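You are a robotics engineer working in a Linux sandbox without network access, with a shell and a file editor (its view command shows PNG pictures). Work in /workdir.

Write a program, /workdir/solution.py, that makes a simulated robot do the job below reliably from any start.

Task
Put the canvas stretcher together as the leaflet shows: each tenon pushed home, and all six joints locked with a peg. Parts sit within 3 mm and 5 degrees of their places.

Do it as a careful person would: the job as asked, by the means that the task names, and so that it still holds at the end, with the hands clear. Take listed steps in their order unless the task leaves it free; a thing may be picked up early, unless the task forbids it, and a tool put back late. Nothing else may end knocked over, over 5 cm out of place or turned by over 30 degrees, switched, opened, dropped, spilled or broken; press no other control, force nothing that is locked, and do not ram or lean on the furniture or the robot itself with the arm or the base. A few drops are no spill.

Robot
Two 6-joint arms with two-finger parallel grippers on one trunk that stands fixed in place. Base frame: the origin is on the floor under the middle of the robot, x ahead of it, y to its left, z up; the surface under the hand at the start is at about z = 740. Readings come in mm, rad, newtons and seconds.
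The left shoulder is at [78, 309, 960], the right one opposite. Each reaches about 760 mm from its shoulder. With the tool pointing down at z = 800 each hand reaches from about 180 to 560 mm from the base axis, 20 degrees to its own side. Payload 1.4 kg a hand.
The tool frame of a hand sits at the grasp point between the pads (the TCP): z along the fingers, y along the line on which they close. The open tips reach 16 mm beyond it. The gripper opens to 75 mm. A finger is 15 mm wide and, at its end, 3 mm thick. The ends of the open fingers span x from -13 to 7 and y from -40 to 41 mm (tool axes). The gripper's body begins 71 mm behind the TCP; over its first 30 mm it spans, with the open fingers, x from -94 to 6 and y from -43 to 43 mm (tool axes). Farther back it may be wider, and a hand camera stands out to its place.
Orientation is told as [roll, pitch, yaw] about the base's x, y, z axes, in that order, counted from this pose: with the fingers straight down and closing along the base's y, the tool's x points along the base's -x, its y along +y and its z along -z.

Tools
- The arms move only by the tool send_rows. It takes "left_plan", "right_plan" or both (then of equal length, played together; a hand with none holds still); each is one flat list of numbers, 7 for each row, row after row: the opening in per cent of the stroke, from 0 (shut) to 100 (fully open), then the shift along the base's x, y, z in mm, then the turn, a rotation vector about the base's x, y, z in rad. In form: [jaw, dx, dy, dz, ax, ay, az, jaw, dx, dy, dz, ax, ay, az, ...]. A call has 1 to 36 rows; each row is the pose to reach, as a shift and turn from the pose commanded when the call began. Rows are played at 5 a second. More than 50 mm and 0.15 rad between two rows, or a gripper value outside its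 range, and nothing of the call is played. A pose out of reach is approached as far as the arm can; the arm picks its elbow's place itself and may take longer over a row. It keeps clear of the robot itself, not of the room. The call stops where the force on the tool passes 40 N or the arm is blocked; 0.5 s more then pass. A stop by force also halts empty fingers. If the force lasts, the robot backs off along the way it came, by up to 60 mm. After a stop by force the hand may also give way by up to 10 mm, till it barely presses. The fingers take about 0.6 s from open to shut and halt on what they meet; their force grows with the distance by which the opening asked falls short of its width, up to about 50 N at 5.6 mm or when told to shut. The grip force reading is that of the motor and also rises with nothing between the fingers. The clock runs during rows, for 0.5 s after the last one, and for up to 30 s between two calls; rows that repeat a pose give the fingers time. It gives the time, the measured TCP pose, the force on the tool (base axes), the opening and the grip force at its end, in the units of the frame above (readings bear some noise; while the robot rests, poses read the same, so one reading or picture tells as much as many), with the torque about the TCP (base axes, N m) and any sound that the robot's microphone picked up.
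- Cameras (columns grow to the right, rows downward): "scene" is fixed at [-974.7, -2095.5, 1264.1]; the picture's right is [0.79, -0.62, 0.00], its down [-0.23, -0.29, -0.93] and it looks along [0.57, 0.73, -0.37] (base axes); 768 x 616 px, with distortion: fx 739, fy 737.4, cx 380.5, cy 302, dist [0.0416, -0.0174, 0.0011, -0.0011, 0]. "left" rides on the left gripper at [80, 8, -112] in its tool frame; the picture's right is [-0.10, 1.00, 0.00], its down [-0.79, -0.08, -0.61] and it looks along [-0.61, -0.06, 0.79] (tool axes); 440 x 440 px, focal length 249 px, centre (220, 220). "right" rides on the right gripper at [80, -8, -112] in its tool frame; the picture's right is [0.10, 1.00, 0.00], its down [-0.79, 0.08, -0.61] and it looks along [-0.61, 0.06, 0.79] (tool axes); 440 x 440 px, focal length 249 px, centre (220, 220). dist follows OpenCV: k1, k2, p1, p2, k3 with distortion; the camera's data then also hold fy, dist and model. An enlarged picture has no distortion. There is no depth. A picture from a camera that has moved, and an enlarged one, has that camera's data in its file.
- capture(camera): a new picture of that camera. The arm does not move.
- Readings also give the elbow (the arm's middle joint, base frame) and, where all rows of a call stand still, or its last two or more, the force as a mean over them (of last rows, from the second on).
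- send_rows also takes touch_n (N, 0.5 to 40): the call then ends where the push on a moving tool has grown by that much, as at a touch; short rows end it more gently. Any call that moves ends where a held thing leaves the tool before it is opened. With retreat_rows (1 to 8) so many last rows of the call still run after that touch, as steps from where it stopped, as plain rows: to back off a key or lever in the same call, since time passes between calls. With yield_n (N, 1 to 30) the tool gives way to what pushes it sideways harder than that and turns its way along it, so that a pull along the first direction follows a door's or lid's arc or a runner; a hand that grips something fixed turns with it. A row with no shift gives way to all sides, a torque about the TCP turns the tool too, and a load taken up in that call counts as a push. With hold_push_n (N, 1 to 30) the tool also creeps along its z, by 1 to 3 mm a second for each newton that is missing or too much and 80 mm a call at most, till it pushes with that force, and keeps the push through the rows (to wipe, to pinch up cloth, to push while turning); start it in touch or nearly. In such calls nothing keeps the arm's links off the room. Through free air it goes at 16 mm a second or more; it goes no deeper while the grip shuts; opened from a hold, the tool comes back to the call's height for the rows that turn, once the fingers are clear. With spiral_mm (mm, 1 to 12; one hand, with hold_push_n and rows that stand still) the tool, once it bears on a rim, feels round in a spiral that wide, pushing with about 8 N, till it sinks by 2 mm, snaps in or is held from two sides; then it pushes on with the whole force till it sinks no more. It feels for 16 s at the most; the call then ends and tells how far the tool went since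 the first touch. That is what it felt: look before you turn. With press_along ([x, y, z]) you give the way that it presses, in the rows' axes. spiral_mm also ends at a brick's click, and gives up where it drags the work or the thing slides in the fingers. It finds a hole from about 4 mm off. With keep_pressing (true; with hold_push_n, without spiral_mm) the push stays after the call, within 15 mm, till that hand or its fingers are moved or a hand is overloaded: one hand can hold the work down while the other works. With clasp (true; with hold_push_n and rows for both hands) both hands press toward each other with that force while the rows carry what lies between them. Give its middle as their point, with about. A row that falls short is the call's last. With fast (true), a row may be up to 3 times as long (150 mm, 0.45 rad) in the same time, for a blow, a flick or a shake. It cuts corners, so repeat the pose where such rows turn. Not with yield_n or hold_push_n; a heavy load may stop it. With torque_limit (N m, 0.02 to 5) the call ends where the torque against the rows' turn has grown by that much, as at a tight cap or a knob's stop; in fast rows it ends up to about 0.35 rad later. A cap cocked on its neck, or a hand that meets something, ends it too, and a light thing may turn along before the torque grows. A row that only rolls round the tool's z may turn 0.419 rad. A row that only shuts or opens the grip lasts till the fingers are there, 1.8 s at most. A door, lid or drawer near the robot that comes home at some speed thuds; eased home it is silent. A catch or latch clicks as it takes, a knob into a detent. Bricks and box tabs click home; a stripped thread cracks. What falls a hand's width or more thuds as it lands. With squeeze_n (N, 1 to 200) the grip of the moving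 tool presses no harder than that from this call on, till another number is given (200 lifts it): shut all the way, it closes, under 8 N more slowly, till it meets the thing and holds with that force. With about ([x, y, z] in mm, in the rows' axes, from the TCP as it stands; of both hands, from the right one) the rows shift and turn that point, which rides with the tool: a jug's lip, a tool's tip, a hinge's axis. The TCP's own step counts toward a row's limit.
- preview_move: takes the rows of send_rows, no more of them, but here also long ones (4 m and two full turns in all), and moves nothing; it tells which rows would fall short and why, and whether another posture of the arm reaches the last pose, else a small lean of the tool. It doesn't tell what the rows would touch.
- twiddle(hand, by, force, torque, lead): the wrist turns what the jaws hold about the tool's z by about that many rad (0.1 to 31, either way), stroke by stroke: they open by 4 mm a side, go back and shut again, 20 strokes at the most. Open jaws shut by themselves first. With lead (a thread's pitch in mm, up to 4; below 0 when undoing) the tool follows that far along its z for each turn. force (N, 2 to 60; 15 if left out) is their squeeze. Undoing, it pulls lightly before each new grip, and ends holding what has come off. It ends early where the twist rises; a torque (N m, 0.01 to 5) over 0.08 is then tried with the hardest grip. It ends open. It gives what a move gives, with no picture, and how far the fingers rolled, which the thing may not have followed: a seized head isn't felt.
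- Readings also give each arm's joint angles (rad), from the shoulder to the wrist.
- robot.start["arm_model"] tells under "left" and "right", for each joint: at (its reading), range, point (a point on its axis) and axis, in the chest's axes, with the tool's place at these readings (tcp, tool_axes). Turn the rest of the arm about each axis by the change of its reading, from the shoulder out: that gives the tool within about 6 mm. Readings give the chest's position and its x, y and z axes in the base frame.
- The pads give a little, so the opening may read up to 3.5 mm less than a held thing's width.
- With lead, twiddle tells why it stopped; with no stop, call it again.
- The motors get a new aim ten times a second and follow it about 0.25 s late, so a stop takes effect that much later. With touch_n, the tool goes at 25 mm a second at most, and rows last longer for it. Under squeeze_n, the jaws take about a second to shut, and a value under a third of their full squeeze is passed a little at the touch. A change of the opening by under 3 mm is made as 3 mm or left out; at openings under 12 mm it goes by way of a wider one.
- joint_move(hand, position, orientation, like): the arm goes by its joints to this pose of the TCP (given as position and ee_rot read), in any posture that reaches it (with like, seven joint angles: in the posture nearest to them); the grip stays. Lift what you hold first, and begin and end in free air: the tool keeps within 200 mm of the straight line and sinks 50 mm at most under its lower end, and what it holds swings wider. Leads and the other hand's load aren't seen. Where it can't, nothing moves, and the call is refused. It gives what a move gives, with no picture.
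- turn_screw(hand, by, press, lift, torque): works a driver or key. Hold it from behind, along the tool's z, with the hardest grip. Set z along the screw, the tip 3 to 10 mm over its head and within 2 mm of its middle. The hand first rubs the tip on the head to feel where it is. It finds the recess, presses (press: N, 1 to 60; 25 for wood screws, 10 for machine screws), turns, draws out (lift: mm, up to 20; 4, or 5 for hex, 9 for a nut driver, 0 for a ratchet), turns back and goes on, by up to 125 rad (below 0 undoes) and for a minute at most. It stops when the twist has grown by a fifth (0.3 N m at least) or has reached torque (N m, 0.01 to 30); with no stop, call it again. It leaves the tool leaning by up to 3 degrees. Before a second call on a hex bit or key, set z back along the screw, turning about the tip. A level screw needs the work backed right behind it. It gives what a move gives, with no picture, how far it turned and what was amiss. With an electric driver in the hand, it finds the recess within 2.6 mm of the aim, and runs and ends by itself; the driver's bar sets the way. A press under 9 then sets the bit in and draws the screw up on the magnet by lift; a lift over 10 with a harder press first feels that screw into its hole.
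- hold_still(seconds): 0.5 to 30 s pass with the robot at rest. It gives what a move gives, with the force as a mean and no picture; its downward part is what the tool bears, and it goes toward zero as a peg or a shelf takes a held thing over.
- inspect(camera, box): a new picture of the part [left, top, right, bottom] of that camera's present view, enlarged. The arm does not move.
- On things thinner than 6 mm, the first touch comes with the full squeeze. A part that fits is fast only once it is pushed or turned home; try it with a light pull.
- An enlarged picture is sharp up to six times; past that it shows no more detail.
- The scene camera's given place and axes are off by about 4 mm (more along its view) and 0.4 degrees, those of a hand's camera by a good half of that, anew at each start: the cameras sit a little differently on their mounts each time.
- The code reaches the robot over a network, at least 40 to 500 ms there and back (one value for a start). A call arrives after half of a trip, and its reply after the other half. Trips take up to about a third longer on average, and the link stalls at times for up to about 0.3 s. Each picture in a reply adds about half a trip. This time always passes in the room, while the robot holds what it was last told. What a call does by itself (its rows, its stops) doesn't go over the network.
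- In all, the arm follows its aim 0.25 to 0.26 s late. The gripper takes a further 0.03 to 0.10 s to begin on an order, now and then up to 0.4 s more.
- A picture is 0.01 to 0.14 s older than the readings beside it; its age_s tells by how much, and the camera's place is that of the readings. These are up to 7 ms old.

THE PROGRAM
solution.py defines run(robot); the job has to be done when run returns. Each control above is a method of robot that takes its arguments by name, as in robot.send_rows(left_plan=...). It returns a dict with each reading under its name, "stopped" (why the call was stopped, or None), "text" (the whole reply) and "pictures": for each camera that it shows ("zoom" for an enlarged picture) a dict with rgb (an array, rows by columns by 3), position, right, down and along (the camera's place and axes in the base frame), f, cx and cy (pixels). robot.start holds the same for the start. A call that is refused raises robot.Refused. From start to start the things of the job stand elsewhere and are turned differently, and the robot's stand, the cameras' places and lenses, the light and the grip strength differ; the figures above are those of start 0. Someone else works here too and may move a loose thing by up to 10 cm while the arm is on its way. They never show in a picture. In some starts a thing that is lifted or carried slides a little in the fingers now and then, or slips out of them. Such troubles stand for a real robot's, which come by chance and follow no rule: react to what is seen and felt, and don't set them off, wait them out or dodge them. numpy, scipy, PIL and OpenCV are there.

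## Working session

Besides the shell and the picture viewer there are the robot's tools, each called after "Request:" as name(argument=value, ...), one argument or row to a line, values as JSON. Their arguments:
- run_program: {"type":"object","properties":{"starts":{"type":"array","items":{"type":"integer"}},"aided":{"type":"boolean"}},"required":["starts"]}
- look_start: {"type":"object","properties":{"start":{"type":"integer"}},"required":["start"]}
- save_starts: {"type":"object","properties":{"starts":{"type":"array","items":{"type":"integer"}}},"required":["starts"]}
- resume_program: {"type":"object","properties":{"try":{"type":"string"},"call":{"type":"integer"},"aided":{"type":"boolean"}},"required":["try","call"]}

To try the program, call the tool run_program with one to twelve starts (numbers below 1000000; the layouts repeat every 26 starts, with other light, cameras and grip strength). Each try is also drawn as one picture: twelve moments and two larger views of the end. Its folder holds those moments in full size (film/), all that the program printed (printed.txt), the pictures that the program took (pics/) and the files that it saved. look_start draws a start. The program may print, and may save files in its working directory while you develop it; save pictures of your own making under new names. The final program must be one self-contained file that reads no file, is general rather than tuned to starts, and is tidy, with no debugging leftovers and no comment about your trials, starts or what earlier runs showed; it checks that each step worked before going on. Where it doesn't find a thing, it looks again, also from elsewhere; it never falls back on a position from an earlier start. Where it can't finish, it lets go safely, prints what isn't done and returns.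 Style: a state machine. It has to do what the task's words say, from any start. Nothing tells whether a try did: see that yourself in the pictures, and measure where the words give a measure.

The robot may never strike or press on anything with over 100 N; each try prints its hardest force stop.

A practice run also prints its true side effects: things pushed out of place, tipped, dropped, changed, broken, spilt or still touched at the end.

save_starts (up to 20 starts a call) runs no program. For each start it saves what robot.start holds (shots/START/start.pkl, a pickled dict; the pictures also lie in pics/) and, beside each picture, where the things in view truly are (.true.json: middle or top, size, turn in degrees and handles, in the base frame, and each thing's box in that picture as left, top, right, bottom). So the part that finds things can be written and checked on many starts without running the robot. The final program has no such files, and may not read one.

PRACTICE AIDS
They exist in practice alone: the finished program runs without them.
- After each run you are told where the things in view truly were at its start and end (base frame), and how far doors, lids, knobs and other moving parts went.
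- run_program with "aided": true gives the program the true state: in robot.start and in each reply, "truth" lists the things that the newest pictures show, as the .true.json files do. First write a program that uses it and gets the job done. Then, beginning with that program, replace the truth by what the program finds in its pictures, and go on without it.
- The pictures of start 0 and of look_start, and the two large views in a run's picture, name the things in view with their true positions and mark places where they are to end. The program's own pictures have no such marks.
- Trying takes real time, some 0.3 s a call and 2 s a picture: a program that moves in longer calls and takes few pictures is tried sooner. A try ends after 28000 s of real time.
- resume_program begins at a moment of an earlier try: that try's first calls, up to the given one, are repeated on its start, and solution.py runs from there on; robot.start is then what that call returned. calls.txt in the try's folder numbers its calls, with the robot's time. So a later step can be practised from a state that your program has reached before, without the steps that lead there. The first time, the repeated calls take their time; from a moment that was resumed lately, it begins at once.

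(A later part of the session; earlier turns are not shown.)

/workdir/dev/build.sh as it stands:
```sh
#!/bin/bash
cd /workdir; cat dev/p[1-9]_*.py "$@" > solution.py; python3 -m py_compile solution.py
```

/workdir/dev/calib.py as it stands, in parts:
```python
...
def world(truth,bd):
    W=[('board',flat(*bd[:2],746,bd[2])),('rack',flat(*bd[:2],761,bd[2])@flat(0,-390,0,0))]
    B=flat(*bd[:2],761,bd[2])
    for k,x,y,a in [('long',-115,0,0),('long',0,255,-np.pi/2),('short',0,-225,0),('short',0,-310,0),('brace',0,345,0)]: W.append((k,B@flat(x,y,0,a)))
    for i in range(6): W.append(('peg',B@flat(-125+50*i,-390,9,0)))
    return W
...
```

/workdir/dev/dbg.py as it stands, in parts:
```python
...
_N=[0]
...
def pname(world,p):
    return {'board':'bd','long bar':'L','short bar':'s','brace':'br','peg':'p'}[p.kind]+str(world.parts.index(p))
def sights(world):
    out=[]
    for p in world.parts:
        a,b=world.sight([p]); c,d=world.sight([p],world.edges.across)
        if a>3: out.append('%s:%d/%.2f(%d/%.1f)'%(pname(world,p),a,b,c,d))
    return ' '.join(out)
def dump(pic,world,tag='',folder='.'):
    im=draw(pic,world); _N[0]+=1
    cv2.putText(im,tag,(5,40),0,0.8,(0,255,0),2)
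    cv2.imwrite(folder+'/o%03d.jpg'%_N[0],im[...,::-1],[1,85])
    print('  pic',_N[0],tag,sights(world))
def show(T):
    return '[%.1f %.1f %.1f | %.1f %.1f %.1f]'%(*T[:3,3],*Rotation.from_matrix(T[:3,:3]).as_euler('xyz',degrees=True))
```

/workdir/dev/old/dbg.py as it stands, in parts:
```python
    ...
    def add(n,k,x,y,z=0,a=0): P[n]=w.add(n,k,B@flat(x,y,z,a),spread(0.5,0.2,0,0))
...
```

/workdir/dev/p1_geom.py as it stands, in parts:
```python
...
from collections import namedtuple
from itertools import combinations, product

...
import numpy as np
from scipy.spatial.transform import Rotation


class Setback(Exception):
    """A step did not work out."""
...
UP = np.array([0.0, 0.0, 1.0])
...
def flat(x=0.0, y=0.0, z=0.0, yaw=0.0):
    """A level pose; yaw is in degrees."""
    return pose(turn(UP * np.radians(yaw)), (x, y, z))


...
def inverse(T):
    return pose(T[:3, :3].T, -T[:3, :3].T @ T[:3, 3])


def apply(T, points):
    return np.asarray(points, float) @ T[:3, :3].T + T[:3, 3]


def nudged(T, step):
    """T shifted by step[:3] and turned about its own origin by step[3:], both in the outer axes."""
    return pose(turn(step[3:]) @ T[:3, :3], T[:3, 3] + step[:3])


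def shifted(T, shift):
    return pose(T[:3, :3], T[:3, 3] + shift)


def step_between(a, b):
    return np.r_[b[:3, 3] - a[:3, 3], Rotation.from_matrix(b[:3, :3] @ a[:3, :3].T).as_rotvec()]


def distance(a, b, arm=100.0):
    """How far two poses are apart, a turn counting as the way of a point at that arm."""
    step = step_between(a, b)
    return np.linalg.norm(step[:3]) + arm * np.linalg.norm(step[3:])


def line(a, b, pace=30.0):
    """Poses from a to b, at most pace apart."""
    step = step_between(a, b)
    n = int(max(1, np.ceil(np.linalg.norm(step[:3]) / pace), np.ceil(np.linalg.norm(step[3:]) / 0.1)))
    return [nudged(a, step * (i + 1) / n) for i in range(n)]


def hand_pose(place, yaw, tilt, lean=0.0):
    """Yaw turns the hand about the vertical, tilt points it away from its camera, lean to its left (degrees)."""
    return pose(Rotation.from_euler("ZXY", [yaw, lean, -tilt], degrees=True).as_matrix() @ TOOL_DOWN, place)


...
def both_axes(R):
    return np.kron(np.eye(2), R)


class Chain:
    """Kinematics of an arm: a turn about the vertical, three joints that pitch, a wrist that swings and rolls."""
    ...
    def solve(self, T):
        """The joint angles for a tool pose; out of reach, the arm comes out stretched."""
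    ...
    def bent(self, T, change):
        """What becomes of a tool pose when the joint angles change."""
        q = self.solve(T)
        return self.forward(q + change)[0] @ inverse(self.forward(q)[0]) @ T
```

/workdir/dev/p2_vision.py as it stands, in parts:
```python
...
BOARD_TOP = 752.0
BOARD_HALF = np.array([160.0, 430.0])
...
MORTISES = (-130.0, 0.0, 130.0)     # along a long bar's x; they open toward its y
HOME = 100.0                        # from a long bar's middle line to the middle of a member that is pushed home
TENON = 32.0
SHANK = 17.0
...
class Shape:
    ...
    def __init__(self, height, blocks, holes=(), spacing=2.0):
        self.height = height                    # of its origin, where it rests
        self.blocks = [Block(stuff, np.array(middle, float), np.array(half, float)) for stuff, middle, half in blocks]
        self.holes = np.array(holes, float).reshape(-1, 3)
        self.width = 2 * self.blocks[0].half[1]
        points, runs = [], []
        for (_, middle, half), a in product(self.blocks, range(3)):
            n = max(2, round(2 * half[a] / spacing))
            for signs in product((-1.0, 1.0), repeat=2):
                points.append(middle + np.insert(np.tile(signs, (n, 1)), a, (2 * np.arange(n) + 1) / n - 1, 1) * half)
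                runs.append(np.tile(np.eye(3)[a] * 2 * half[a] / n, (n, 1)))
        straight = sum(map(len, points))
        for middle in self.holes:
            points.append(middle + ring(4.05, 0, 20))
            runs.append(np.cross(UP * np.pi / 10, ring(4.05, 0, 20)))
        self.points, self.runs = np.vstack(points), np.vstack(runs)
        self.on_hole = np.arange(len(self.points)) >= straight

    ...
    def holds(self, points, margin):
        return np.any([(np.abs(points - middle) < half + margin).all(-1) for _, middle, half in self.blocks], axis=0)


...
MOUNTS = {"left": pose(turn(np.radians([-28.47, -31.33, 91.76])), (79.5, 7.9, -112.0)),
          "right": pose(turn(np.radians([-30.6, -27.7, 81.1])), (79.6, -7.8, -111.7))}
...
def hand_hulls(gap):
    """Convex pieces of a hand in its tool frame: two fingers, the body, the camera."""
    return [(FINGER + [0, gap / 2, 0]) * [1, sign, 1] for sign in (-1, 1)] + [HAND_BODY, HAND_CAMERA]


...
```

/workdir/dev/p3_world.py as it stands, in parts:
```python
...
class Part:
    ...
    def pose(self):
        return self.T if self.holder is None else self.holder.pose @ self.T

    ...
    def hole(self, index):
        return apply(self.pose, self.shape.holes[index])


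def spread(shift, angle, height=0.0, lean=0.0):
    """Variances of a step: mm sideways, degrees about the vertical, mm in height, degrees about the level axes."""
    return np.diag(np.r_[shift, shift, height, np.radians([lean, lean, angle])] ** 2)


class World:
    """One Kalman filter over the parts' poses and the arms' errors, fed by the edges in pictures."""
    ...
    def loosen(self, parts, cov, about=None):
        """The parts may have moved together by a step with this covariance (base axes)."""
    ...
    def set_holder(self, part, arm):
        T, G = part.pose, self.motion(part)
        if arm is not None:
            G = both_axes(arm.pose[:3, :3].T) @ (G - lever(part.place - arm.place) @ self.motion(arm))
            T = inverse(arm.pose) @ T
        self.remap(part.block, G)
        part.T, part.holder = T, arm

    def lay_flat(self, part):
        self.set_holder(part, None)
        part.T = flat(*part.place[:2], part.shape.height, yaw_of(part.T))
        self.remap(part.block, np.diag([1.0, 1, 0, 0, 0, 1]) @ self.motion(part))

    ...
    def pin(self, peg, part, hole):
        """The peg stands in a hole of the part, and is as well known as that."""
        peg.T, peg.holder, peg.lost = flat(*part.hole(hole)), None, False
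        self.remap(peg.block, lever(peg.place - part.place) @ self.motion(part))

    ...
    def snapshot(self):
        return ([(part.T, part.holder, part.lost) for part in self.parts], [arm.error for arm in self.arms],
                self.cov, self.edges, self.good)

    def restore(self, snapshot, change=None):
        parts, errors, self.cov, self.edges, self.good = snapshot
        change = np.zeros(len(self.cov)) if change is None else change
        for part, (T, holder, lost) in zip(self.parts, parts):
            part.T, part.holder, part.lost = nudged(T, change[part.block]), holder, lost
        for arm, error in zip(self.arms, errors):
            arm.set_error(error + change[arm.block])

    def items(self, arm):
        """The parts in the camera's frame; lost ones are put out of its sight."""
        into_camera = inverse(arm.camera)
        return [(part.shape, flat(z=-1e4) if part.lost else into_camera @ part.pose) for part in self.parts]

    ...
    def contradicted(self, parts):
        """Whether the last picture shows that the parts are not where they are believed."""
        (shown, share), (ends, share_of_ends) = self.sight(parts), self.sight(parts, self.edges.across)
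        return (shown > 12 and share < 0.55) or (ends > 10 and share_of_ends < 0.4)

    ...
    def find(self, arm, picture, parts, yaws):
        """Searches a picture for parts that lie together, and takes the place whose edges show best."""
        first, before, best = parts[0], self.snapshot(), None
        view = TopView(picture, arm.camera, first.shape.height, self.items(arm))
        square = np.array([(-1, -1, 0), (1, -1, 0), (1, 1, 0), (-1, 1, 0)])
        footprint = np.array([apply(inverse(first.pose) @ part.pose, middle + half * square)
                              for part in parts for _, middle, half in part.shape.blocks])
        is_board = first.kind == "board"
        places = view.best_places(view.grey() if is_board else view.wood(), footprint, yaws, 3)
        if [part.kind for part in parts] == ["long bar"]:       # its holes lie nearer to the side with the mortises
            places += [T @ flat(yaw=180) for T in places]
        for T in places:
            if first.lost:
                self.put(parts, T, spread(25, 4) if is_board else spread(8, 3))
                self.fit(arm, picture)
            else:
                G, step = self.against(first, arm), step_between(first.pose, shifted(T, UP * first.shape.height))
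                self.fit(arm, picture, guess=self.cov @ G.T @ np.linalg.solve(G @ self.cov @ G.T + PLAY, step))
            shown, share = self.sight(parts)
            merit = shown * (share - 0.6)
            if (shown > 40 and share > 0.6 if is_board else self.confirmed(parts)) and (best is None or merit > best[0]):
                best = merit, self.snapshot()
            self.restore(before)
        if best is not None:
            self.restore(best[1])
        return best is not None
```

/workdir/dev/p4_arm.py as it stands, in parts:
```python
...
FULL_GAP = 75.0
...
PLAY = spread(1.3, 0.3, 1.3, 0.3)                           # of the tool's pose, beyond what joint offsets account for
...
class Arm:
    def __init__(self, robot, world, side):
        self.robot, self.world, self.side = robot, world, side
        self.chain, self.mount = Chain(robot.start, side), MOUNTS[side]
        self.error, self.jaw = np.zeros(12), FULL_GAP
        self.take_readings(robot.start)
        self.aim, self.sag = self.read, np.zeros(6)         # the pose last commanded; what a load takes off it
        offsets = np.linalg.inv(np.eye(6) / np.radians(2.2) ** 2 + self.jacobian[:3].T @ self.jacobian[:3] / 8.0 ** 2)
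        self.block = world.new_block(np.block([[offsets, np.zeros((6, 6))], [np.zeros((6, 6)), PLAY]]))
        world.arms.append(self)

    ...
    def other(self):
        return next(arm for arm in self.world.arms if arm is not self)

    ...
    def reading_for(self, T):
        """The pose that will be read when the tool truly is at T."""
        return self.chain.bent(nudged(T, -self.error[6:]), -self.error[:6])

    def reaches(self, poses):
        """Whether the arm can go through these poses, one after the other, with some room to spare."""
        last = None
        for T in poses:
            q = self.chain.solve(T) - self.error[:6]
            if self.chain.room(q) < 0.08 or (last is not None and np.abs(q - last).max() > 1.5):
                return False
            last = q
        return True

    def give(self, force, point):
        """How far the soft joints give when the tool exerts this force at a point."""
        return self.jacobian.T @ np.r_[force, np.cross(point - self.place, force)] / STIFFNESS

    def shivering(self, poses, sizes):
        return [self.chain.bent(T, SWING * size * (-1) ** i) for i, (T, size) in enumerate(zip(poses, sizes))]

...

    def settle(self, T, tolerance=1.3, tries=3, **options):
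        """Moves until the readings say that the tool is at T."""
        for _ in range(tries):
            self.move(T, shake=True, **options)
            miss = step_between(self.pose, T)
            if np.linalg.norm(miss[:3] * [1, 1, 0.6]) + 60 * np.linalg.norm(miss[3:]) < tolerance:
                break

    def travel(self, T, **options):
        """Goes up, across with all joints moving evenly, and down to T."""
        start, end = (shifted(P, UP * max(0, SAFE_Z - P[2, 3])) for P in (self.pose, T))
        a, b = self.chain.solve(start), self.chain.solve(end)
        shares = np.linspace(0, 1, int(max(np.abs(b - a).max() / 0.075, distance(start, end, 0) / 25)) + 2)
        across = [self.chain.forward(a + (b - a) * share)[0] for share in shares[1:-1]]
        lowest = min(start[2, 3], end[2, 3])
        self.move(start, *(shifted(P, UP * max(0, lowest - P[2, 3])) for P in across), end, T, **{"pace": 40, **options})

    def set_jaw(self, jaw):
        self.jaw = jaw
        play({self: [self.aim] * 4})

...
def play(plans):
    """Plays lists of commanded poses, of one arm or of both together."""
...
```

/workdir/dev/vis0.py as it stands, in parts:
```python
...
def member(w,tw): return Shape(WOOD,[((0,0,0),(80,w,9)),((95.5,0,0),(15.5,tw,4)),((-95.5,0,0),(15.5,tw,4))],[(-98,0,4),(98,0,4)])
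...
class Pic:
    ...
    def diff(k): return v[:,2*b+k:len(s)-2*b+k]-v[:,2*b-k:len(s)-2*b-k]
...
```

```bash
cd /workdir; cat > dev/p5_plan.py <<'EOF'
# ---------------------------------------------------------------- joints, room and routes

LIFT = 50.0                         # at this height a bar clears the others and their pegs
STAND_OFF = TENON + 12              # the gap at which a part waits before its mortises
TILTS = (10, 16, 22, 28, 34, 40)
PAD = np.array([-1.0, 0.0, 13.0])   # where the fingers pinch a peg

Grip = namedtuple("Grip", "arm hold cost")      # hold is the tool's pose in the frame of the gripped part
Leg = namedtuple("Leg", "grip goal final")


def seat(T, index, gap=0.0):
    """The pose of a member in a mortise of a long bar that lies at T."""
    return T @ flat(MORTISES[index], HOME + gap, 0, 90)


def backing(arm, T, index, back=0.0, up=0.0):
    """The pose at which the shut fingers touch a long bar from behind, in line with a mortise."""
    return T @ hand_pose((MORTISES[index], -34.9 - back, 8 + up), 90 - 90 * arm.sign, 18, 50 * arm.sign)


def hand_points(gap):
    """Points on the fingers and on the camera's lower rim."""
    return np.vstack([np.linspace(a, b, 8) for hull in hand_hulls(gap)[:2] for a, b in combinations(hull[:5], 2)]
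                     + [np.linspace((97, -30, -99), (97, 30, -99), 6)])


def footprint(body):
    """Points round a body at half height, in the frame of its first part."""
    return np.vstack([apply(inverse(body[0].pose) @ part.pose, part.shape.points[::5]) for part in body]) * [1, 1, 0]


class Kit:
    """The parts, how they are joined, and where there is room for them."""

    def __init__(self, world):
        self.world, self.board = world, world.add("board")
        self.longs = [world.add("long bar") for _ in range(2)]
        self.members = [world.add(kind) for kind in ("short bar", "short bar", "brace")]
        self.pegs = [world.add("peg") for _ in range(6)]

    @staticmethod
    def gap(member, bar, index):
        """How far a member is from home in a mortise; endless unless it is lined up."""
        T = inverse(bar.pose) @ member.pose
        lined_up = abs(T[0, 3] - MORTISES[index]) < 12 and abs(T[0, 0]) < 0.1 and T[1, 3] > HOME - 8
        return T[1, 3] - HOME if lined_up else np.inf

    def member_in(self, bar, index):
        return next((member for member in self.members if self.gap(member, bar, index) < TENON - 4), None)

    def peg_in(self, part, index):
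        for peg in self.pegs:
            x, y, z = peg.place - part.hole(index)
            if np.hypot(x, y) < 4 and -4 < z < SHANK - 3:
                return peg
        return None

    def locked(self, bar, index):
        peg = self.peg_in(bar, index)
        return None not in (peg, self.member_in(bar, index)) and peg.place[2] - bar.hole(index)[2] < 1.5

    def body(self, part):
        """The part and all that is joined to it."""
        links = [(bar, self.member_in(bar, i)) for bar in self.longs for i in range(3)]
        links += [(base, self.peg_in(base, i)) for base in self.longs + [self.board] for i in range(len(base.shape.holes))]
        body = [part]
        for known in body:
            body += [b for link in links for a, b in (link, link[::-1]) if a is known and b and b not in body]
        return body

    def bodies(self):
        bodies = []
        for part in self.world.parts:
            if not any(part in body for body in bodies):
                bodies.append(self.body(part))
        return bodies

    def in_the_way(self, points, ignored, margin):
        """The parts that come within a margin of these points, sideways."""
        return [part for part in self.world.parts if part not in ignored and not part.lost
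                and part.shape.holds(apply(inverse(part.pose), points), np.array([margin, margin, 0])).any()]

    def over_board(self, points, overhang):
        """Whether the points keep over the board, but for an overhang at the edge next to the robot."""
        x, y, _ = apply(inverse(self.board.pose), points).T
        return x.min() > -BOARD_HALF[0] - overhang and x.max() < BOARD_HALF[0] and np.abs(y).max() < BOARD_HALF[1]

    def work_place(self, bar):
        """Along the board's near edge, midway between the arms as far as there is room, mortises facing away."""
        middle = apply(inverse(self.board.pose), (self.board.place[0] - BOARD_HALF[0], 0, 0))[1]
        places = [self.board.pose @ flat(34 - BOARD_HALF[0], middle + y, 9, -90) for y in sorted(range(-40, 50, 5), key=abs)]
        ignored = self.body(bar) + self.body(self.longs[0])
        return min(places, key=lambda T: len(self.in_the_way(apply(T, footprint([bar])), ignored, 7)))

    def grips(self, body, offsets=None):
        """Ways to hold a body by its first part, by default round its centre of mass."""
        weights = [part.shape.blocks[0].half.prod() for part in body]
        balance = apply(inverse(body[0].pose), np.average([part.place for part in body], 0, weights))[0]
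        offsets = balance + np.array([-50, -30, -15, 0, 15, 30, 50]) if offsets is None else offsets
        return [Grip(arm, hand_pose((offset, 0, 10.5), flip, tilt), abs(offset - balance) / 60 + abs(tilt - 20) / 40)
                for arm, offset, flip, tilt in product(self.world.arms, offsets, (0, 180), TILTS)
                if abs(offset) < body[0].shape.blocks[0].half[0] - 20]

    def costs(self, body, grips, T):
        """How awkward each grip is with the body at T; endless if out of reach or if the fingers have no room."""
        costs = np.array([grip.cost + grip.arm.strain(T @ grip.hold) for grip in grips])
        points, into_body = hand_points(body[0].shape.opening), body[0].pose
        others = [part for part in self.world.parts if part not in body[1:]]
        for i in np.flatnonzero(costs < np.inf):
            if (self.in_the_way(apply(T @ grips[i].hold, points), body, 3)
                    or self.in_the_way(apply(into_body @ grips[i].hold, points), others, 3)):
                costs[i] = np.inf
        return costs

    def way(self, body, grip, a, b):
        """Tool poses that carry a body from over a to over b within reach and over the board, or None."""
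        points, held = footprint(body), inverse(grip.hold)
        a, b = (shifted(T @ grip.hold, UP * LIFT) for T in (a, b))
        inward = pose(a[:3, :3], (a[:3, 3] + b[:3, 3]) / 2 - [50, 0, 0])
        for corners in ([], [pose(b[:3, :3], a[:3, 3])], [pose(a[:3, :3], b[:3, 3])], [inward, pose(b[:3, :3], inward[:3, 3])]):
            poses = [T for start, end in zip([a] + corners, corners + [b]) for T in line(start, end)]
            if grip.arm.reaches(poses) and all(self.over_board(apply(T @ held, points), 100) for T in poses[len(poses) // 4:]):
                return corners + [b]
        return None

    def best_leg(self, body, grips, costs, a, b):
        for i in np.argsort(costs)[:6]:
            if costs[i] < np.inf and self.way(body, grips[i], a, b) is not None:
                return costs[i], grips[i]
        return np.inf, None

    def free_places(self, body, keep_free=()):
        """Poses round the middle of the board at which a body has room, the nearest first."""
        points = footprint(body)
        places = [self.board.pose @ flat(x, y, 9, yaw)
                  for x, y, yaw in product(range(-80, 41, 40), range(-240, 241, 40), range(0, 360, 30))]
        for T in sorted(places, key=lambda T: np.linalg.norm(T[:2, 3] - (480, 0))):
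            if (self.over_board(apply(T, points), 50) and not self.in_the_way(apply(T, points), body, 12)
                    and not any(np.linalg.norm(apply(T, points)[:, :2] - point[:2], axis=1).min() < 25 for point in keep_free)):
                yield T

    def route(self, body, goals, last_grips=None):
        """The first leg of the easiest way to bring a body to one of the goals, by way of stop-overs if need be."""
        here, grips = body[0].pose, self.grips(body)
        last_grips = grips if last_grips is None else last_grips
        at_goals = [(goal, self.costs(body, last_grips, goal)) for goal in goals]

        def last_leg(T):
            at_start = self.costs(body, last_grips, T)
            return min(((*self.best_leg(body, last_grips, at_start + costs, T, goal), goal) for goal, costs in at_goals),
                       key=lambda leg: leg[0])

        cost, grip, goal = last_leg(here)
        legs = [(cost, Leg(grip, goal, True))]
        if cost > 3.5:
            at_start = self.costs(body, grips, here)
            for T in self.free_places(body):
                second = last_leg(T)[0]
                if second < np.inf:
                    first, grip = self.best_leg(body, grips, at_start + self.costs(body, grips, T), here, T)
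                    legs += [(1 + max(first, second) + min(first, second) / 4, Leg(grip, T, False))] if grip else []
                if len(legs) > 12:
                    break
        cost, leg = min(legs, key=lambda item: item[0])
        if cost == np.inf:
            raise Setback(f"no way to move the {body[0].kind}")
        return leg

    def peg_grip(self, peg, target):
        """The easiest grip that serves at a peg and at a target place, and the hand's yaws at both."""
        options = []
        for arm, tilt in product(self.world.arms, TILTS):
            hold = hand_pose((0, 0, 8.5), 0, tilt) @ flat(*-PAD)
            ends = [min((arm.strain(flat(*place, yaw) @ hold) + abs(yaw) / 200, yaw) for yaw in range(-70, 71, 10))
                    for place in (peg.place, target)]
            options.append((ends[0][0] + ends[1][0] + tilt / 30, Grip(arm, hold, 0), ends[0][1], ends[1][1]))
        cost, *plan = min(options, key=lambda option: option[0])
        if cost == np.inf:
            raise Setback("no arm reaches both a peg and its hole")
        return plan


EOF
python3 - <<'EOF'
s=open('/workdir/dev/p4_arm.py').read()
s=s.replace('''        self.chain, self.mount = Chain(robot.start, side), MOUNTS[side]
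''','''        self.chain, self.mount, self.sign = Chain(robot.start, side), MOUNTS[side], 1 if side == "left" else -1
''')
old=s[s.index("    def reaches(self, poses):"):s.index("    def give(self")]
new='''    def strain(self, T):
        """Grows as a pose brings the joints near their limits; endless when it is out of reach."""
        room = self.chain.room(self.chain.solve(T) - self.error[:6])
        return 0.1 / min(room, 0.6) if room > 0.06 else np.inf

    def reaches(self, poses):
        """Whether the arm can go through these poses, one after the other."""
        angles = np.array([self.chain.solve(T) for T in poses]) - self.error[:6]
        return min(map(self.chain.room, angles)) > 0.04 and (np.abs(np.diff(angles, axis=0)) < 1.5).all()

'''
s=s.replace(old,new)
open('/workdir/dev/p4_arm.py','w').write(s)
s=open('/workdir/dev/p2_vision.py').read()
s=s.replace('''        self.width = 2 * self.blocks[0].half[1]
''','''        self.width = 2 * self.blocks[0].half[1]
        self.opening = self.width + 18          # of the fingers that go to take it
''')
open('/workdir/dev/p2_vision.py','w').write(s)
EOF
cat > dev/off2.py <<'EOF'
import sys,pickle,json,time,os,glob
src=''.join(open(f).read() for f in sorted(glob.glob('/workdir/dev/p[1-5]_*.py')))+open('/workdir/dev/dbg.py').read()
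exec(compile(src,'sol','exec'))
class Fake:
    def __init__(s,start): s.start=start
def desc(g,T):
    H=T@g.hold; h=g.hold
    tilt=np.degrees(np.arccos(-h[2,2]))
    return '%s off %.0f tilt %.0f room %.2f'%(g.arm.side,h[0,3],tilt,g.arm.chain.room(g.arm.chain.solve(H)))
def test(bx,by,byaw):
    start,log=pickle.load(open(f'/workdir/runs/016_start2/log.pkl','rb'))
    w=World(); L,R=[Arm(Fake(start),w,s) for s in ('left','right')]; k=Kit(w)
    B=flat(bx,by,BOARD_TOP,byaw)
    def st(p,T): p.T=T; p.lost=False
    st(k.board,B); A,Bb=k.longs; s1,s2,br=k.members
    st(A,B@flat(-115,0,9,-90)); st(Bb,B@flat(0,255,9,180)); st(s1,B@flat(0,-225,9)); st(s2,B@flat(0,-310,9)); st(br,B@flat(0,345,9))
    for i,p in enumerate(k.pegs): w.pin(p,k.board,i)
    def go(name,part,goals,last=None):
        for _ in range(4):
            t=time.time(); body=k.body(part); leg=k.route(body,goals,last)
            print(' ',name,desc(leg.grip,part.pose),'->',show(leg.goal),desc(leg.grip,leg.goal),'corners',len(k.way(body,leg.grip,part.pose,leg.goal)),'%.1fs'%(time.time()-t))
            ch=leg.goal@inverse(part.pose)
            for p in body: p.T=ch@p.T
            if leg.final: return leg
    def peg(bar,i):
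        p=min((p for p in k.pegs if p in k.body(k.board)),key=lambda p:p.place[0])
        g,y0,y1=k.peg_grip(p,bar.hole(i)); print('  peg',desc(g,flat(*p.place,y0)),y0,'->',desc(g,flat(*bar.hole(i),y1)),y1); w.pin(p,bar,i)
    print(bx,by,byaw)
    go('A',A,[k.work_place(A)])
    for m,i in ((s1,0),(s2,2),(br,1)):
        print('   backers',[round(a.chain.room(a.chain.solve(backing(a,A.pose,i))),2) for a in (L,R)])
        goal=seat(A.pose,i,STAND_OFF); 
        last=[g for g in k.grips([m],(-10,0,10)) if g.arm.other.strain(backing(g.arm.other,A.pose,i))<np.inf]
        go(m.kind,m,[goal,goal@flat(yaw=180)],last); m.T=seat(A.pose,i)
    for i in (2,1,0): peg(A,i)
    W=k.work_place(Bb)
    go('U',br,[seat(W,1,STAND_OFF)@flat(yaw=180)])
    go('B',Bb,[W])
    leg=go('U',br,[seat(W,1,STAND_OFF)@flat(yaw=180)],k.grips(k.body(br),(-10,0,10)))
    ch=seat(W,1)@flat(yaw=180)@inverse(br.pose)
    for p in k.body(br): p.T=ch@p.T
    for i in (2,1,0): peg(Bb,i)
for a in ((555,27,0),(572,89,-2))[int(sys.argv[1]):int(sys.argv[1])+1]: test(*a)
EOF
(python3 dev/off2.py 0 > /tmp/a.txt 2>&1 & python3 dev/off2.py 1 > /tmp/b.txt 2>&1; wait); cat /tmp/a.txt /tmp/b.txt
```

```text
555 27 0
  A left off 0 tilt 22 room 0.81 -> [429.0 0.0 761.0 | 0.0 0.0 -90.0] left off 0 tilt 22 room 0.78 corners 1 0.2s
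   backers [np.float64(0.4), np.float64(0.98)]
  short bar right off 0 tilt 22 room 0.69 -> [515.0 -13.0 761.0 | 0.0 0.0 90.0] right off 0 tilt 22 room 0.17 corners 1 3.0s
  short bar left off 0 tilt 28 room 0.18 -> [573.0 130.0 761.0 | 0.0 0.0 180.0] left off 0 tilt 28 room 0.60 corners 1 0.1s
   backers [np.float64(0.98), np.float64(0.4)]
  short bar right off 0 tilt 22 room 0.77 -> [573.0 -130.0 761.0 | 0.0 0.0 0.0] right off 0 tilt 22 room 0.38 corners 1 0.1s
   backers [np.float64(0.82), np.float64(0.82)]
  brace left off 0 tilt 34 room 1.05 -> [573.0 0.0 761.0 | 0.0 0.0 0.0] left off 0 tilt 34 room 0.21 corners 1 0.1s
  peg right off -3 tilt 10 room 0.98 0 -> right off -3 tilt 10 room 0.89 0
  peg right off -3 tilt 10 room 0.86 0 -> right off -3 tilt 10 room 0.52 0
  peg right off -7 tilt 28 room 1.08 0 -> right off -7 tilt 28 room 0.39 30
  U left off -42 tilt 22 room 0.49 -> [515.0 -13.0 761.0 | 0.0 0.0 -90.0] left off -42 tilt 22 room 0.26 corners 1 3.0s
  U right off -27 tilt 40 room 0.45 -> [573.0 0.0 761.0 | 0.0 0.0 180.0] right off -27 tilt 40 room 0.19 corners 2 0.1s
  B left off 0 tilt 22 room 0.77 -> [475.0 267.0 761.0 | 0.0 0.0 -120.0] left off 0 tilt 22 room 0.90 corners 1 2.1s
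  B left off 30 tilt 10 room 0.13 -> [429.0 0.0 761.0 | 0.0 0.0 -90.0] left off 30 tilt 10 room 0.35 corners 1 0.1s
  U left off -10 tilt 40 room 0.35 -> [573.0 0.0 761.0 | 0.0 0.0 180.0] left off -10 tilt 40 room 0.35 corners 1 0.0s
  peg right off -5 tilt 16 room 0.33 0 -> right off -5 tilt 16 room 1.05 0
  peg right off -7 tilt 28 room 0.37 0 -> right off -7 tilt 28 room 0.96 0
  peg right off -9 tilt 40 room 0.39 0 -> right off -9 tilt 40 room 0.60 10
572 89 -2
  A left off 0 tilt 22 room 0.89 -> [444.3 43.9 761.0 | 0.0 0.0 -92.0] left off 0 tilt 22 room 0.83 corners 1 0.2s
   backers [np.float64(0.35), np.float64(0.61)]
  short bar right off 0 tilt 34 room 0.83 -> [529.2 10.4 761.0 | 0.0 0.0 88.0] right off 0 tilt 34 room 0.23 corners 1 6.0s
  short bar left off 0 tilt 34 room 0.26 -> [592.8 168.8 761.0 | 0.0 0.0 178.0] left off 0 tilt 34 room 0.73 corners 1 0.1s
   backers [np.float64(1.06), np.float64(0.57)]
  short bar right off 0 tilt 28 room 0.85 -> [583.7 -91.0 761.0 | 0.0 0.0 -2.0] right off 0 tilt 28 room 0.36 corners 1 0.0s
   backers [np.float64(0.68), np.float64(1.04)]
  brace left off 0 tilt 34 room 0.77 -> [588.3 38.9 761.0 | 0.0 0.0 -2.0] left off 0 tilt 34 room 0.33 corners 1 0.0s
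  peg right off -3 tilt 10 room 0.99 0 -> right off -3 tilt 10 room 0.80 0
  peg right off -5 tilt 16 room 1.04 0 -> right off -5 tilt 16 room 0.33 0
  peg right off -9 tilt 40 room 1.03 0 -> right off -9 tilt 40 room 0.40 30
  U left off -42 tilt 22 room 0.60 -> [529.2 10.4 761.0 | 0.0 0.0 -92.0] left off -42 tilt 22 room 0.18 corners 1 4.4s
  U right off -12 tilt 40 room 0.32 -> [586.7 -6.1 761.0 | 0.0 0.0 178.0] right off -12 tilt 40 room 0.22 corners 2 0.1s
  B left off 0 tilt 22 room 0.56 -> [540.4 330.2 761.0 | 0.0 0.0 88.0] left off 0 tilt 22 room 0.33 corners 1 4.8s
  B left off -15 tilt 22 room 0.50 -> [442.8 -1.1 761.0 | 0.0 0.0 -92.0] left off -15 tilt 22 room 0.73 corners 1 0.1s
  U right off -10 tilt 40 room 0.25 -> [586.7 -6.1 761.0 | 0.0 0.0 178.0] right off -10 tilt 40 room 0.25 corners 1 0.0s
  peg right off -5 tilt 16 room 0.34 0 -> right off -5 tilt 16 room 1.03 0
  peg right off -7 tilt 28 room 0.38 0 -> right off -7 tilt 28 room 0.90 0
  peg right off -9 tilt 40 room 0.39 0 -> right off -9 tilt 40 room 0.53 10
```

```bash
cd /workdir; python3 - <<'EOF'
s=open('dev/p5_plan.py').read()
old=s[s.index("    def work_place(self, bar):"):s.index("    def grips(self, body")]
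new='''    def work_place(self):
        """For a long bar: along the board's near edge, midway between the arms, the mortises facing away."""
        middle = apply(inverse(self.board.pose), (self.board.place[0] - BOARD_HALF[0], 0, 0))[1]
        return self.board.pose @ flat(34 - BOARD_HALF[0], middle, 9, -90)

'''
s=s.replace(old,new)
old=s[s.index("    def free_places(self"):s.index("    def route(self")]
new='''    def free_places(self, body):
        """Poses round the middle of the board at which a body has room, the nearest to both arms first."""
        points = footprint(body)
        places = [self.board.pose @ flat(x, y, 9, yaw)
                  for x, y, yaw in product(range(-80, 41, 40), range(-280, 281, 40), range(0, 360, 30))]
        for T in sorted(places, key=lambda T: np.linalg.norm(T[:2, 3] - (480, 0))):
            if self.over_board(apply(T, points), 50) and not self.in_the_way(apply(T, points), body, 12):
                yield T

    def aside(self, body, taken):
        """A leg that brings a body to a free place well away from some points."""
        here, grips, points, taken = body[0].pose, self.grips(body), footprint(body), cKDTree(taken[:, :2])
        at_start = self.costs(body, grips, here)
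        for T in self.free_places(body):
            if taken.query(apply(T, points)[:, :2])[0].min() > 30:
                cost, grip = self.best_leg(body, grips, at_start + self.costs(body, grips, T), here, T)
                if cost < 2.5:
                    return Leg(grip, T, False)
        raise Setback(f"no room to put the {body[0].kind} aside")

'''
s=s.replace(old,new)
open('dev/p5_plan.py','w').write(s)
s=open('dev/p1_geom.py').read()
s=s.replace("from scipy.spatial.transform import Rotation\n","from scipy.spatial import cKDTree\nfrom scipy.spatial.transform import Rotation\n")
open('dev/p1_geom.py','w').write(s)
s=open('dev/p4_arm.py').read()
old=s[s.index("    def settle(self"):s.index("    def travel(self")]
s=s.replace(old,'')
open('dev/p4_arm.py','w').write(s)
s=open('dev/p3_world.py').read()
s=s.replace("                self.fit(arm, picture, guess=self.cov @ G.T @ np.linalg.solve(G @ self.cov @ G.T + PLAY, step))\n",
"                guess = self.cov @ G.T @ np.linalg.solve(G @ self.cov @ G.T + PLAY, step)\n                self.fit(arm, picture, [part for part in self.parts if part not in parts], guess)\n")
open('dev/p3_world.py','w').write(s)
EOF
cat > dev/p6_skills.py <<'EOF'
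# ---------------------------------------------------------------- what the hands and their cameras can do

DRIFT = spread(0.15, 0.06)                                          # of a part, from one picture to the next
SLIP = np.diag(np.r_[1.5, 0.15, 1.0, np.radians([0.3, 1.0, 0.3])] ** 2)     # of a thing in the fingers, in tool axes
BOARD_YAWS = range(-15, 16, 3)

Push = namedtuple("Push", "goal point direction")


class Hands:
    def __init__(self, robot):
        self.world = World()
        self.arms = [Arm(robot, self.world, side) for side in ("right", "left")]
        self.kit = Kit(self.world)

    # -------- looking

    def doubted(self):
        return [part for part in self.world.parts if self.world.contradicted([part])]

    def look(self, arm, needed=(), centre=None, zoom=1.0):
        """Brings the beliefs up to date with a new picture; the needed parts have to be where they were believed."""
        world, picture = self.world, arm.picture(centre, zoom)
        for part in world.parts:
            world.loosen([part], DRIFT)
        before = world.snapshot()
        world.fit(arm, picture)
        if self.doubted():
            world.restore(before)
            self.sort_out(arm, picture)
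        for part in needed:
            if part.lost:
                raise Setback(f"the {part.kind} is not where it was")
        return picture

    def sort_out(self, arm, picture):
        """Takes the bearings from the board alone; parts that then are not found close by count as lost."""
        world, board = self.world, self.kit.board
        before = world.snapshot()
        world.fit(arm, picture, [part for part in world.parts if part is not board])
        if world.contradicted([board]):
            world.restore(before)
            if picture.zoom > 1.1 or not world.find(arm, picture, [board], BOARD_YAWS):
                world.fit(arm, picture, world.parts)
        for part in self.doubted():
            if part.holder is not None:
                self.slipped(part.holder, 3)
            elif part is not board:
                world.loosen([part] if part.kind == "peg" else self.kit.body(part), spread(4, 1.5))
                world.loosen([part], spread(1.5, 0.5))
        before = world.snapshot()
        world.fit(arm, picture, [board])
        lost = [part for part in self.doubted() if part is not board]
        if lost:
            world.restore(before)
            for part in [joined for part in lost for joined in ([part] if part.kind == "peg" else self.kit.body(part))]:
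                part.lost = True
            world.fit(arm, picture, [board])

    def slipped(self, arm, size=1.0):
        axes = both_axes(arm.pose[:3, :3])
        self.world.loosen(arm.held, size ** 2 * axes @ SLIP @ axes.T, apply(arm.pose, PAD))

    def servo(self, arm, goal, needed, tolerance=np.inf, tries=4, watched=None, zoom=1.0):
        """Moves and looks in turn till the tool is at goal(), which follows the beliefs. Tells whether it got there."""
        for _ in range(tries):
            arm.move(goal(), shake=True)
            self.look(arm, needed, watched, zoom)
            miss = step_between(arm.pose, goal())
            if np.linalg.norm(miss[:3] * [1, 1, 0.6]) + 60 * np.linalg.norm(miss[3:]) < tolerance:
                return True
        return False

    # -------- taking and leaving

    def park(self, arm):
        rest = hand_pose((330, 380 * arm.sign, 900), 0, 10)
        if distance(arm.pose, rest) > 60:
            arm.travel(rest)

    def take(self, grip, body):
        arm, part = grip.arm, body[0]

        def tool(height):
            return shifted(part.pose @ grip.hold, UP * height)

        self.park(arm.other)
        arm.travel(tool(60), jaw=part.shape.opening)
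        self.look(arm, [part])
        self.servo(arm, lambda: tool(26), [part], 5)
        if not self.servo(arm, lambda: tool(0.5), [part], 2.5):
            raise Setback(f"the hand does not get to the {part.kind}")
        arm.set_jaw(0)
        if not -3.5 < arm.gap - part.shape.width < 1.5:
            raise Setback(f"the {part.kind} is not between the fingers")
        self.world.loosen(body, spread(0.5, 0) if part.kind == "peg" else spread(1.5, 1.5, 0.5, 0.7), arm.place)
        for piece in body:
            self.world.set_holder(piece, arm)
        self.look(arm, [part])

    def check_hold(self, arm, part):
        if not -3.5 < arm.gap - part.shape.width < 1.5:
            raise Setback(f"the {part.kind} has slipped out")
        self.slipped(arm)
        self.look(arm, [part])

    def let_go(self, arm, opening):
        body, arm.sag = arm.held, np.zeros(6)
        arm.move(arm.pose)
        arm.set_jaw(opening)
        for part in body:
            self.world.lay_flat(part)
        if body:
            self.world.loosen(body, spread(1.5, 0.7), arm.place)

    def withdraw(self, arm, height=55):
        arm.move(shifted(arm.pose, UP * height))

    def carry(self, body, leg):
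        """Takes a body and holds it over the end of the leg."""
        arm, part = leg.grip.arm, body[0]
        way = self.kit.way(body, leg.grip, part.pose, leg.goal)
        self.take(leg.grip, body)
        arm.move(shifted(arm.pose, UP * LIFT), shake=True)
        self.check_hold(arm, part)
        arm.move(*way, pace=20)
        self.check_hold(arm, part)

    def set_down(self, arm, part, goal):
        def tool(height):
            return shifted(goal, UP * height) @ inverse(part.T)

        self.servo(arm, lambda: tool(14), [part], 5, tries=2)
        arm.move(tool(-1), pace=5, shake=True)
        self.let_go(arm, part.shape.opening)
        self.withdraw(arm)
        self.look(arm)

    # -------- joining

    def press(self, pushes, forces):
        """Presses with each of the forces in turn, keeping the tools on their lines, and yields after each."""
        goals = {arm: arm.reading_for(push.goal) for arm, push in pushes.items()}
        bias = {arm: np.linalg.solve(arm.jacobian, arm.sag) for arm in pushes}
        for force in forces:
            plans = {}
            for arm, (_, point, direction) in pushes.items():
                miss = step_between(arm.read, goals[arm])
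                if arm.held:
                    miss[:3] -= direction * (miss[:3] @ direction)
                bias[arm] += 0.4 * np.linalg.solve(arm.jacobian, miss)
                aim = arm.chain.bent(goals[arm], arm.give(force * direction, apply(arm.pose, point)) + bias[arm])
                plans[arm] = [nudged(arm.aim, step_between(arm.aim, aim) * min(1, i / 5)) for i in range(1, 9)]
            play(plans)
            yield force

    def ease_off(self, arms):
        play({arm: [nudged(arm.aim, step_between(arm.aim, arm.read) * min(1, i / 10)) for i in range(1, 12)] for arm in arms})

    def join(self, arm, member, bar, index):
        """Slides a held member into a mortise and pushes it home, the other hand backing the long bar."""
        backer, world, kit = arm.other, self.world, self.kit
        flip = flat(yaw=0 if member.pose[:3, 0] @ bar.pose[:3, 1] > 0 else 180)
        beside = [part for part in kit.body(bar) if part.holder is None]

        def tool(gap, height=0.5):
            return shifted(seat(bar.pose, index, gap), UP * height) @ flip @ inverse(member.T)

        def behind(back, up=0):
            return backing(backer, bar.pose, index, back, up)

        def watch():
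            world.loosen(beside, spread(2.5, 1.2), bar.place)
            for part in beside:
                world.loosen([part], spread(0.7, 0.2))
            self.slipped(arm, 0.3)
            for eye in (backer, arm):
                self.look(eye, [bar, member])
            return kit.gap(member, bar, index)

        outside = kit.member_in(bar, index) is None
        if outside:
            self.servo(arm, lambda: tool(STAND_OFF, 16), [bar, member])
        backer.travel(behind(20, 60), jaw=0)
        self.look(backer, [bar])
        self.servo(backer, lambda: behind(15, 20), [bar])
        self.servo(backer, lambda: behind(3), [bar], 2.5)
        if outside:
            self.servo(arm, lambda: tool(TENON + 4), [bar, member], 1.2, tries=5)
        backer.move(behind(-2), pace=3)
        for gap in (22, 4):
            if kit.gap(member, bar, index) > gap + 2:
                arm.move(tool(gap), pace=4)
                watch()
        toward = bar.pose[:3, 1]
        pushes = {arm: Push(tool(0), (-3, 0, 6), -toward), backer: Push(behind(0), (-1, 0, 15), toward)}
        for force in self.press(pushes, (2, 4, 6, 8)):
            if watch() < 0.8 and force > 3:
                break
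        self.ease_off(pushes)
        backer.move(behind(8), behind(20, 60))
        self.let_go(arm, member.shape.opening)
        self.park(backer)
        arm.move(shifted(arm.pose, UP * 50 - toward * 45))
        self.look(arm, [bar, member])
        self.look(arm, [bar, member], bar.hole(index) + toward * 18, 3)

    def fetch_peg(self, peg, target):
        """Takes a peg and holds it over a place. Returns the arm and the yaw that suits it there."""
        grip, yaw_here, yaw_there = self.kit.peg_grip(peg, target)
        arm, peg.T = grip.arm, flat(*peg.place, yaw_here)
        self.take(grip, [peg])
        arm.move(shifted(arm.pose, UP * 24), pace=4)
        arm.move(shifted(arm.pose, UP * 20), shake=True)
        self.check_hold(arm, peg)
        arm.travel(flat(*target + UP * 50, yaw_there) @ inverse(peg.T), pace=25)
        self.check_hold(arm, peg)
        return arm, yaw_there

    def insert_peg(self, arm, peg, part, index, yaw):
        def tool(height):
            return flat(*part.hole(index) + UP * height, yaw) @ inverse(peg.T)

        self.servo(arm, lambda: tool(SHANK + 14), [part, peg])
        self.servo(arm, lambda: tool(SHANK + 5), [part, peg], 1.0, 5, part.hole(index) + UP * 8, 2.5)
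        play({arm: arm.shivering([arm.reading_for(tool(h)) for h in np.linspace(SHANK + 4, 4, 14)], np.linspace(0.5, 0.3, 14))})
        self.look(arm, [part, peg], part.hole(index) + UP * 8, 2.5)
        for _ in self.press({arm: Push(tool(0), PAD, -UP)}, (4, 8, 12, 17, 22)):
            self.slipped(arm, 0.3)
            self.look(arm, [part, peg], part.hole(index) + UP * 8, 2.5)
            if peg.place[2] - part.hole(index)[2] < 0.5:
                break
        self.ease_off([arm])
        height = peg.place[2] - part.hole(index)[2]
        self.let_go(arm, peg.shape.opening)
        self.world.loosen([part] if part is self.kit.board else self.kit.body(part), spread(0.7, 0.3), peg.place)
        self.world.pin(peg, part, index)
        peg.T = shifted(peg.T, UP * max(0, height))
        self.world.loosen([peg], spread(0.3, 0, 2))
        self.withdraw(arm, 35)
        self.look(arm, [part, peg])
        self.look(arm, [part, peg], peg.place, 3.5)


EOF
cat > dev/p7_job.py <<'EOF'
# ---------------------------------------------------------------- the job

VIEWS = [(430, 330, 920, 0, 0), (450, 170, 915, -10, 5), (440, 10, 900, -25, 12),      # x, y, z, yaw, tilt of the left hand
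         (500, 260, 910, 15, 10), (510, 90, 900, -15, 20), (400, 420, 940, -20, 8)]
HOME_WITHIN = 1.3


class Job:
    """The state machine: each state does one thing and returns the next state."""

    def __init__(self, robot):
        self.hands = Hands(robot)
        self.world, self.kit = self.hands.world, self.hands.kit
        self.first = self.second = None         # the long bars, in the order of the leaflet
        self.setbacks = 0

    def run(self):
        state = self.survey
        for _ in range(90):
            try:
                state = state()
            except Setback as setback:
                print("Setback:", setback)
                self.setbacks += 1
                state = None
            if state is None:
                break

    def search(self, arm, picture):
        """Looks for all that is lost in a picture."""
        world, kit = self.world, self.kit
        if kit.board.lost:
            if not world.find(arm, picture, [kit.board], BOARD_YAWS):
                return
            for index, peg in enumerate(kit.pegs):
                world.pin(peg, kit.board, index)
        missed = []
        for body in kit.bodies():
            kinds = [part.kind for part in body]
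            if body[0].lost and kinds != ["peg"] and kinds not in missed:
                if not world.find(arm, picture, body, range(0, 180 if len(body) == 1 else 360, 6)):
                    missed.append(kinds)

    def survey(self):
        for views in (VIEWS[:3], VIEWS[3:]):
            for arm in self.hands.arms:
                self.hands.park(arm.other)
                for x, y, z, yaw, tilt in views:
                    arm.travel(hand_pose((x, y * arm.sign, z), yaw * arm.sign, tilt), jaw=FULL_GAP)
                    self.search(arm, self.hands.look(arm))
            if not any(part.lost for part in self.world.parts):
                if self.first is None:
                    self.first, self.second = sorted(self.kit.longs, key=lambda bar: distance(bar.pose, self.kit.work_place()))
                return self.choose
        raise Setback("not found: " + ", ".join(part.kind for part in self.world.parts if part.lost))

    def choose(self):
        """Picks the first step of the leaflet that is not done."""
        kit = self.kit
        if any(part.lost for part in self.world.parts):
            return self.survey
        for bar in (self.first, self.second):
            empty = [index for index in (0, 2, 1) if kit.member_in(bar, index) is None]
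            unlocked = [index for index in (2, 1, 0) if not kit.locked(bar, index)]
            if not unlocked:
                continue
            if len(empty) == 3:
                frame, waiting = kit.members[2], seat(kit.work_place(), 1, STAND_OFF)
                if bar is self.second:
                    waiting = waiting @ flat(yaw=0 if apply(inverse(frame.pose), self.first.place)[0] > 0 else 180)
                    if distance(frame.pose, waiting) > 25 and distance(bar.pose, kit.work_place()) > 25:
                        return partial(self.lay, frame, waiting)
                if distance(bar.pose, kit.work_place()) > (15 if bar is self.first else 25):
                    return partial(self.lay, bar, kit.work_place())
            if empty:
                return partial(self.fit, bar, empty[0] if bar is self.first else 1)
            index = unlocked[0]
            if kit.peg_in(bar, index) is None and kit.gap(kit.member_in(bar, index), bar, index) > HOME_WITHIN:
                return partial(self.fit, bar, index)
            return partial(self.lock, bar, index)
        return self.finish

    def move(self, body, leg):
        self.hands.carry(body, leg)
        self.hands.set_down(leg.grip.arm, body[0], leg.goal)
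        return self.choose

    def clearing(self, body, goal, ignored=()):
        """The state that clears away what lies where a body is to go, if anything does."""
        taken = apply(goal, footprint(body))
        for part in self.kit.in_the_way(taken, body + list(ignored) + self.kit.body(self.kit.board), 7):
            blocker = self.kit.body(part)
            return partial(self.move, blocker, self.kit.aside(blocker, taken))
        return None

    def lay(self, part, goal):
        body = self.kit.body(part)
        return self.clearing(body, goal) or partial(self.move, body, self.kit.route(body, [goal]))

    def fit(self, bar, index):
        """Brings a member, or the frame by its brace, before a mortise and pushes it home."""
        kit, hands = self.kit, self.hands
        engaged = kit.member_in(bar, index)
        if engaged or bar is self.second or index == 1:
            member = engaged or kit.members[2]
        else:
            member = min((short for short in kit.members[:2] if bar not in kit.body(short)),
                         key=lambda short: distance(short.pose, bar.pose, 0))
        body = [member] if bar is self.first else [member] + [part for part in kit.body(self.first)
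                                                              if part not in (member, bar) and not any(part is kit.peg_in(bar, i) for i in range(3))]
        grips = [grip for grip in kit.grips(body, (-10, 0, 10))
                 if grip.arm.other.strain(backing(grip.arm.other, bar.pose, index)) < np.inf]
        goals = [member.pose] if engaged else [seat(bar.pose, index, STAND_OFF) @ flat(yaw=yaw) for yaw in (0, 180)]
        if len(body) > 1:
            goals = [max(goals, key=lambda T: np.linalg.norm(apply(T @ inverse(member.pose), self.first.place) - bar.place))]
        clearing = not engaged and self.clearing(body, goals[0], kit.body(bar))
        if clearing:
            return clearing
        leg = kit.route(body, goals, grips)
        if not leg.final:
            return partial(self.move, body, leg)
        if distance(member.pose, leg.goal) > 25:
            hands.carry(body, leg)
        else:
            hands.take(leg.grip, body)
        hands.join(leg.grip.arm, member, bar, index)
        return self.choose

    def lock(self, bar, index):
        kit = self.kit
        peg = kit.peg_in(bar, index) or min(kit.body(kit.board)[1:], key=lambda peg: peg.place[0])
        arm, yaw = self.hands.fetch_peg(peg, bar.hole(index))
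        self.hands.insert_peg(arm, peg, bar, index, yaw)
        return self.choose

    def finish(self):
        for arm in self.hands.arms:
            self.hands.park(arm)
        return None


def run(robot):
    Job(robot).run()
EOF
sed -i 's/^from itertools import/from functools import partial\nfrom itertools import/' dev/p1_geom.py
cat > dev/hooks.py <<'EOF'

import pickle as _pk, traceback as _tb, inspect as _ins
_C=[0]; _T=[0.0]; _PICS=True
class _Rob:
    def __init__(s,r): s._r=r; s.start=r.start; s.Refused=r.Refused
    def __getattr__(s,n):
        if n.startswith('_'): raise AttributeError(n)
        f=getattr(s._r,n)
        def g(**k):
            _C[0]+=1; r=f(**k); _T[0]=r.get('time',_T[0])
            if r.get('stopped'): print('   STOP',r['stopped'])
            elif 'short' in r['text']: print('   TEXT',r['text'][:200].replace('\n',' '))
            return r
        return g
def _caller():
    return '<'.join(f.function for f in _ins.stack(0)[2:5] if f.function not in ('w','<lambda>','run'))
_look=Hands.look
def _l(s,arm,needed=(),centre=None,zoom=1.0):
    pics=[]; op=arm.picture
    arm.picture=lambda *a: pics.append(op(*a)) or pics[-1]
    try: return _look(s,arm,needed,centre,zoom)
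    finally:
        del arm.picture
        if pics:
            tag=arm.side[0].upper()+' '+_caller()
            if _PICS: dump(pics[0],s.world,tag)
            else: _N[0]+=1; print('  pic',_N[0],tag,sights(s.world))
            n=list(needed)
            if len(n)==2: print('        rel',show(inverse(n[0].pose)@n[1].pose),'F',arm.force)
Hands.look=_l
_sort=Hands.sort_out
def _so(s,arm,pic):
    _sort(s,arm,pic); print('   SORTED OUT, lost:',[pname(s.world,p) for p in s.world.parts if p.lost])
Hands.sort_out=_so
_servo=Hands.servo
def _sv(s,arm,goal,*a,**k):
    r=_servo(s,arm,goal,*a,**k); m=step_between(arm.pose,goal()); print('        servo',r,m[:3],np.degrees(m[3:]),'sag',arm.sag[:3]); return r
Hands.servo=_sv
def _wrap(name):
    f=getattr(Job,name)
    def w(s,*a):
        d=[]
        for x in a:
            if isinstance(x,Part): d.append(pname(s.world,x)+show(x.pose))
            elif isinstance(x,Leg): d.append('%s hold %s -> %s'%(x.grip.arm.side,show(x.grip.hold),show(x.goal)))
            elif isinstance(x,list): d.append(pname(s.world,x[0])+'+%d'%(len(x)-1)+show(x[0].pose))
            elif isinstance(x,np.ndarray): d.append(show(x))
            else: d.append(str(x))
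        if name=='choose':
            rb=[a.robot for a in s.world.arms]
            for a in s.world.arms: a.robot=None
            _pk.dump((s,_N[0]),open('state%04d.pkl'%_C[0],'wb'))
            for a,r in zip(s.world.arms,rb): a.robot=r
            for b in s.kit.longs:
                g=[s.kit.member_in(b,i) for i in range(3)]
                if any(g): d.append(pname(s.world,b)+show(b.pose)+' gaps '+' '.join('%.1f'%s.kit.gap(m,b,i) if m else '-' for i,m in enumerate(g))+' pegs '+' '.join('%.1f'%(s.kit.peg_in(b,i).place[2]-b.hole(i)[2]) if s.kit.peg_in(b,i) else '-' for i in range(3)))
        print('== call %d t %.0f %s'%(_C[0],_T[0],name),*d)
        return f(s,*((a) if name!='choose' else ()))
    setattr(Job,name,w)
for _n in ('survey','choose','move','lay','fit','lock','finish','recover'):
    if hasattr(Job,_n): _wrap(_n)
_take=Hands.take
def _tk(s,grip,body):
    print('     take',pname(s.world,body[0]),grip.arm.side,show(grip.hold)); _take(s,grip,body); print('     gap',grip.arm.gap,'in hand',show(inverse(body[0].T)))
Hands.take=_tk
def run(robot):
    try: Job(_Rob(robot)).run()
    except Exception: print(_tb.format_exc())
EOF
dev/build.sh dev/dbg.py dev/hooks.py && wc solution.py
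```

```text
 1413  8075 68823 solution.py
```

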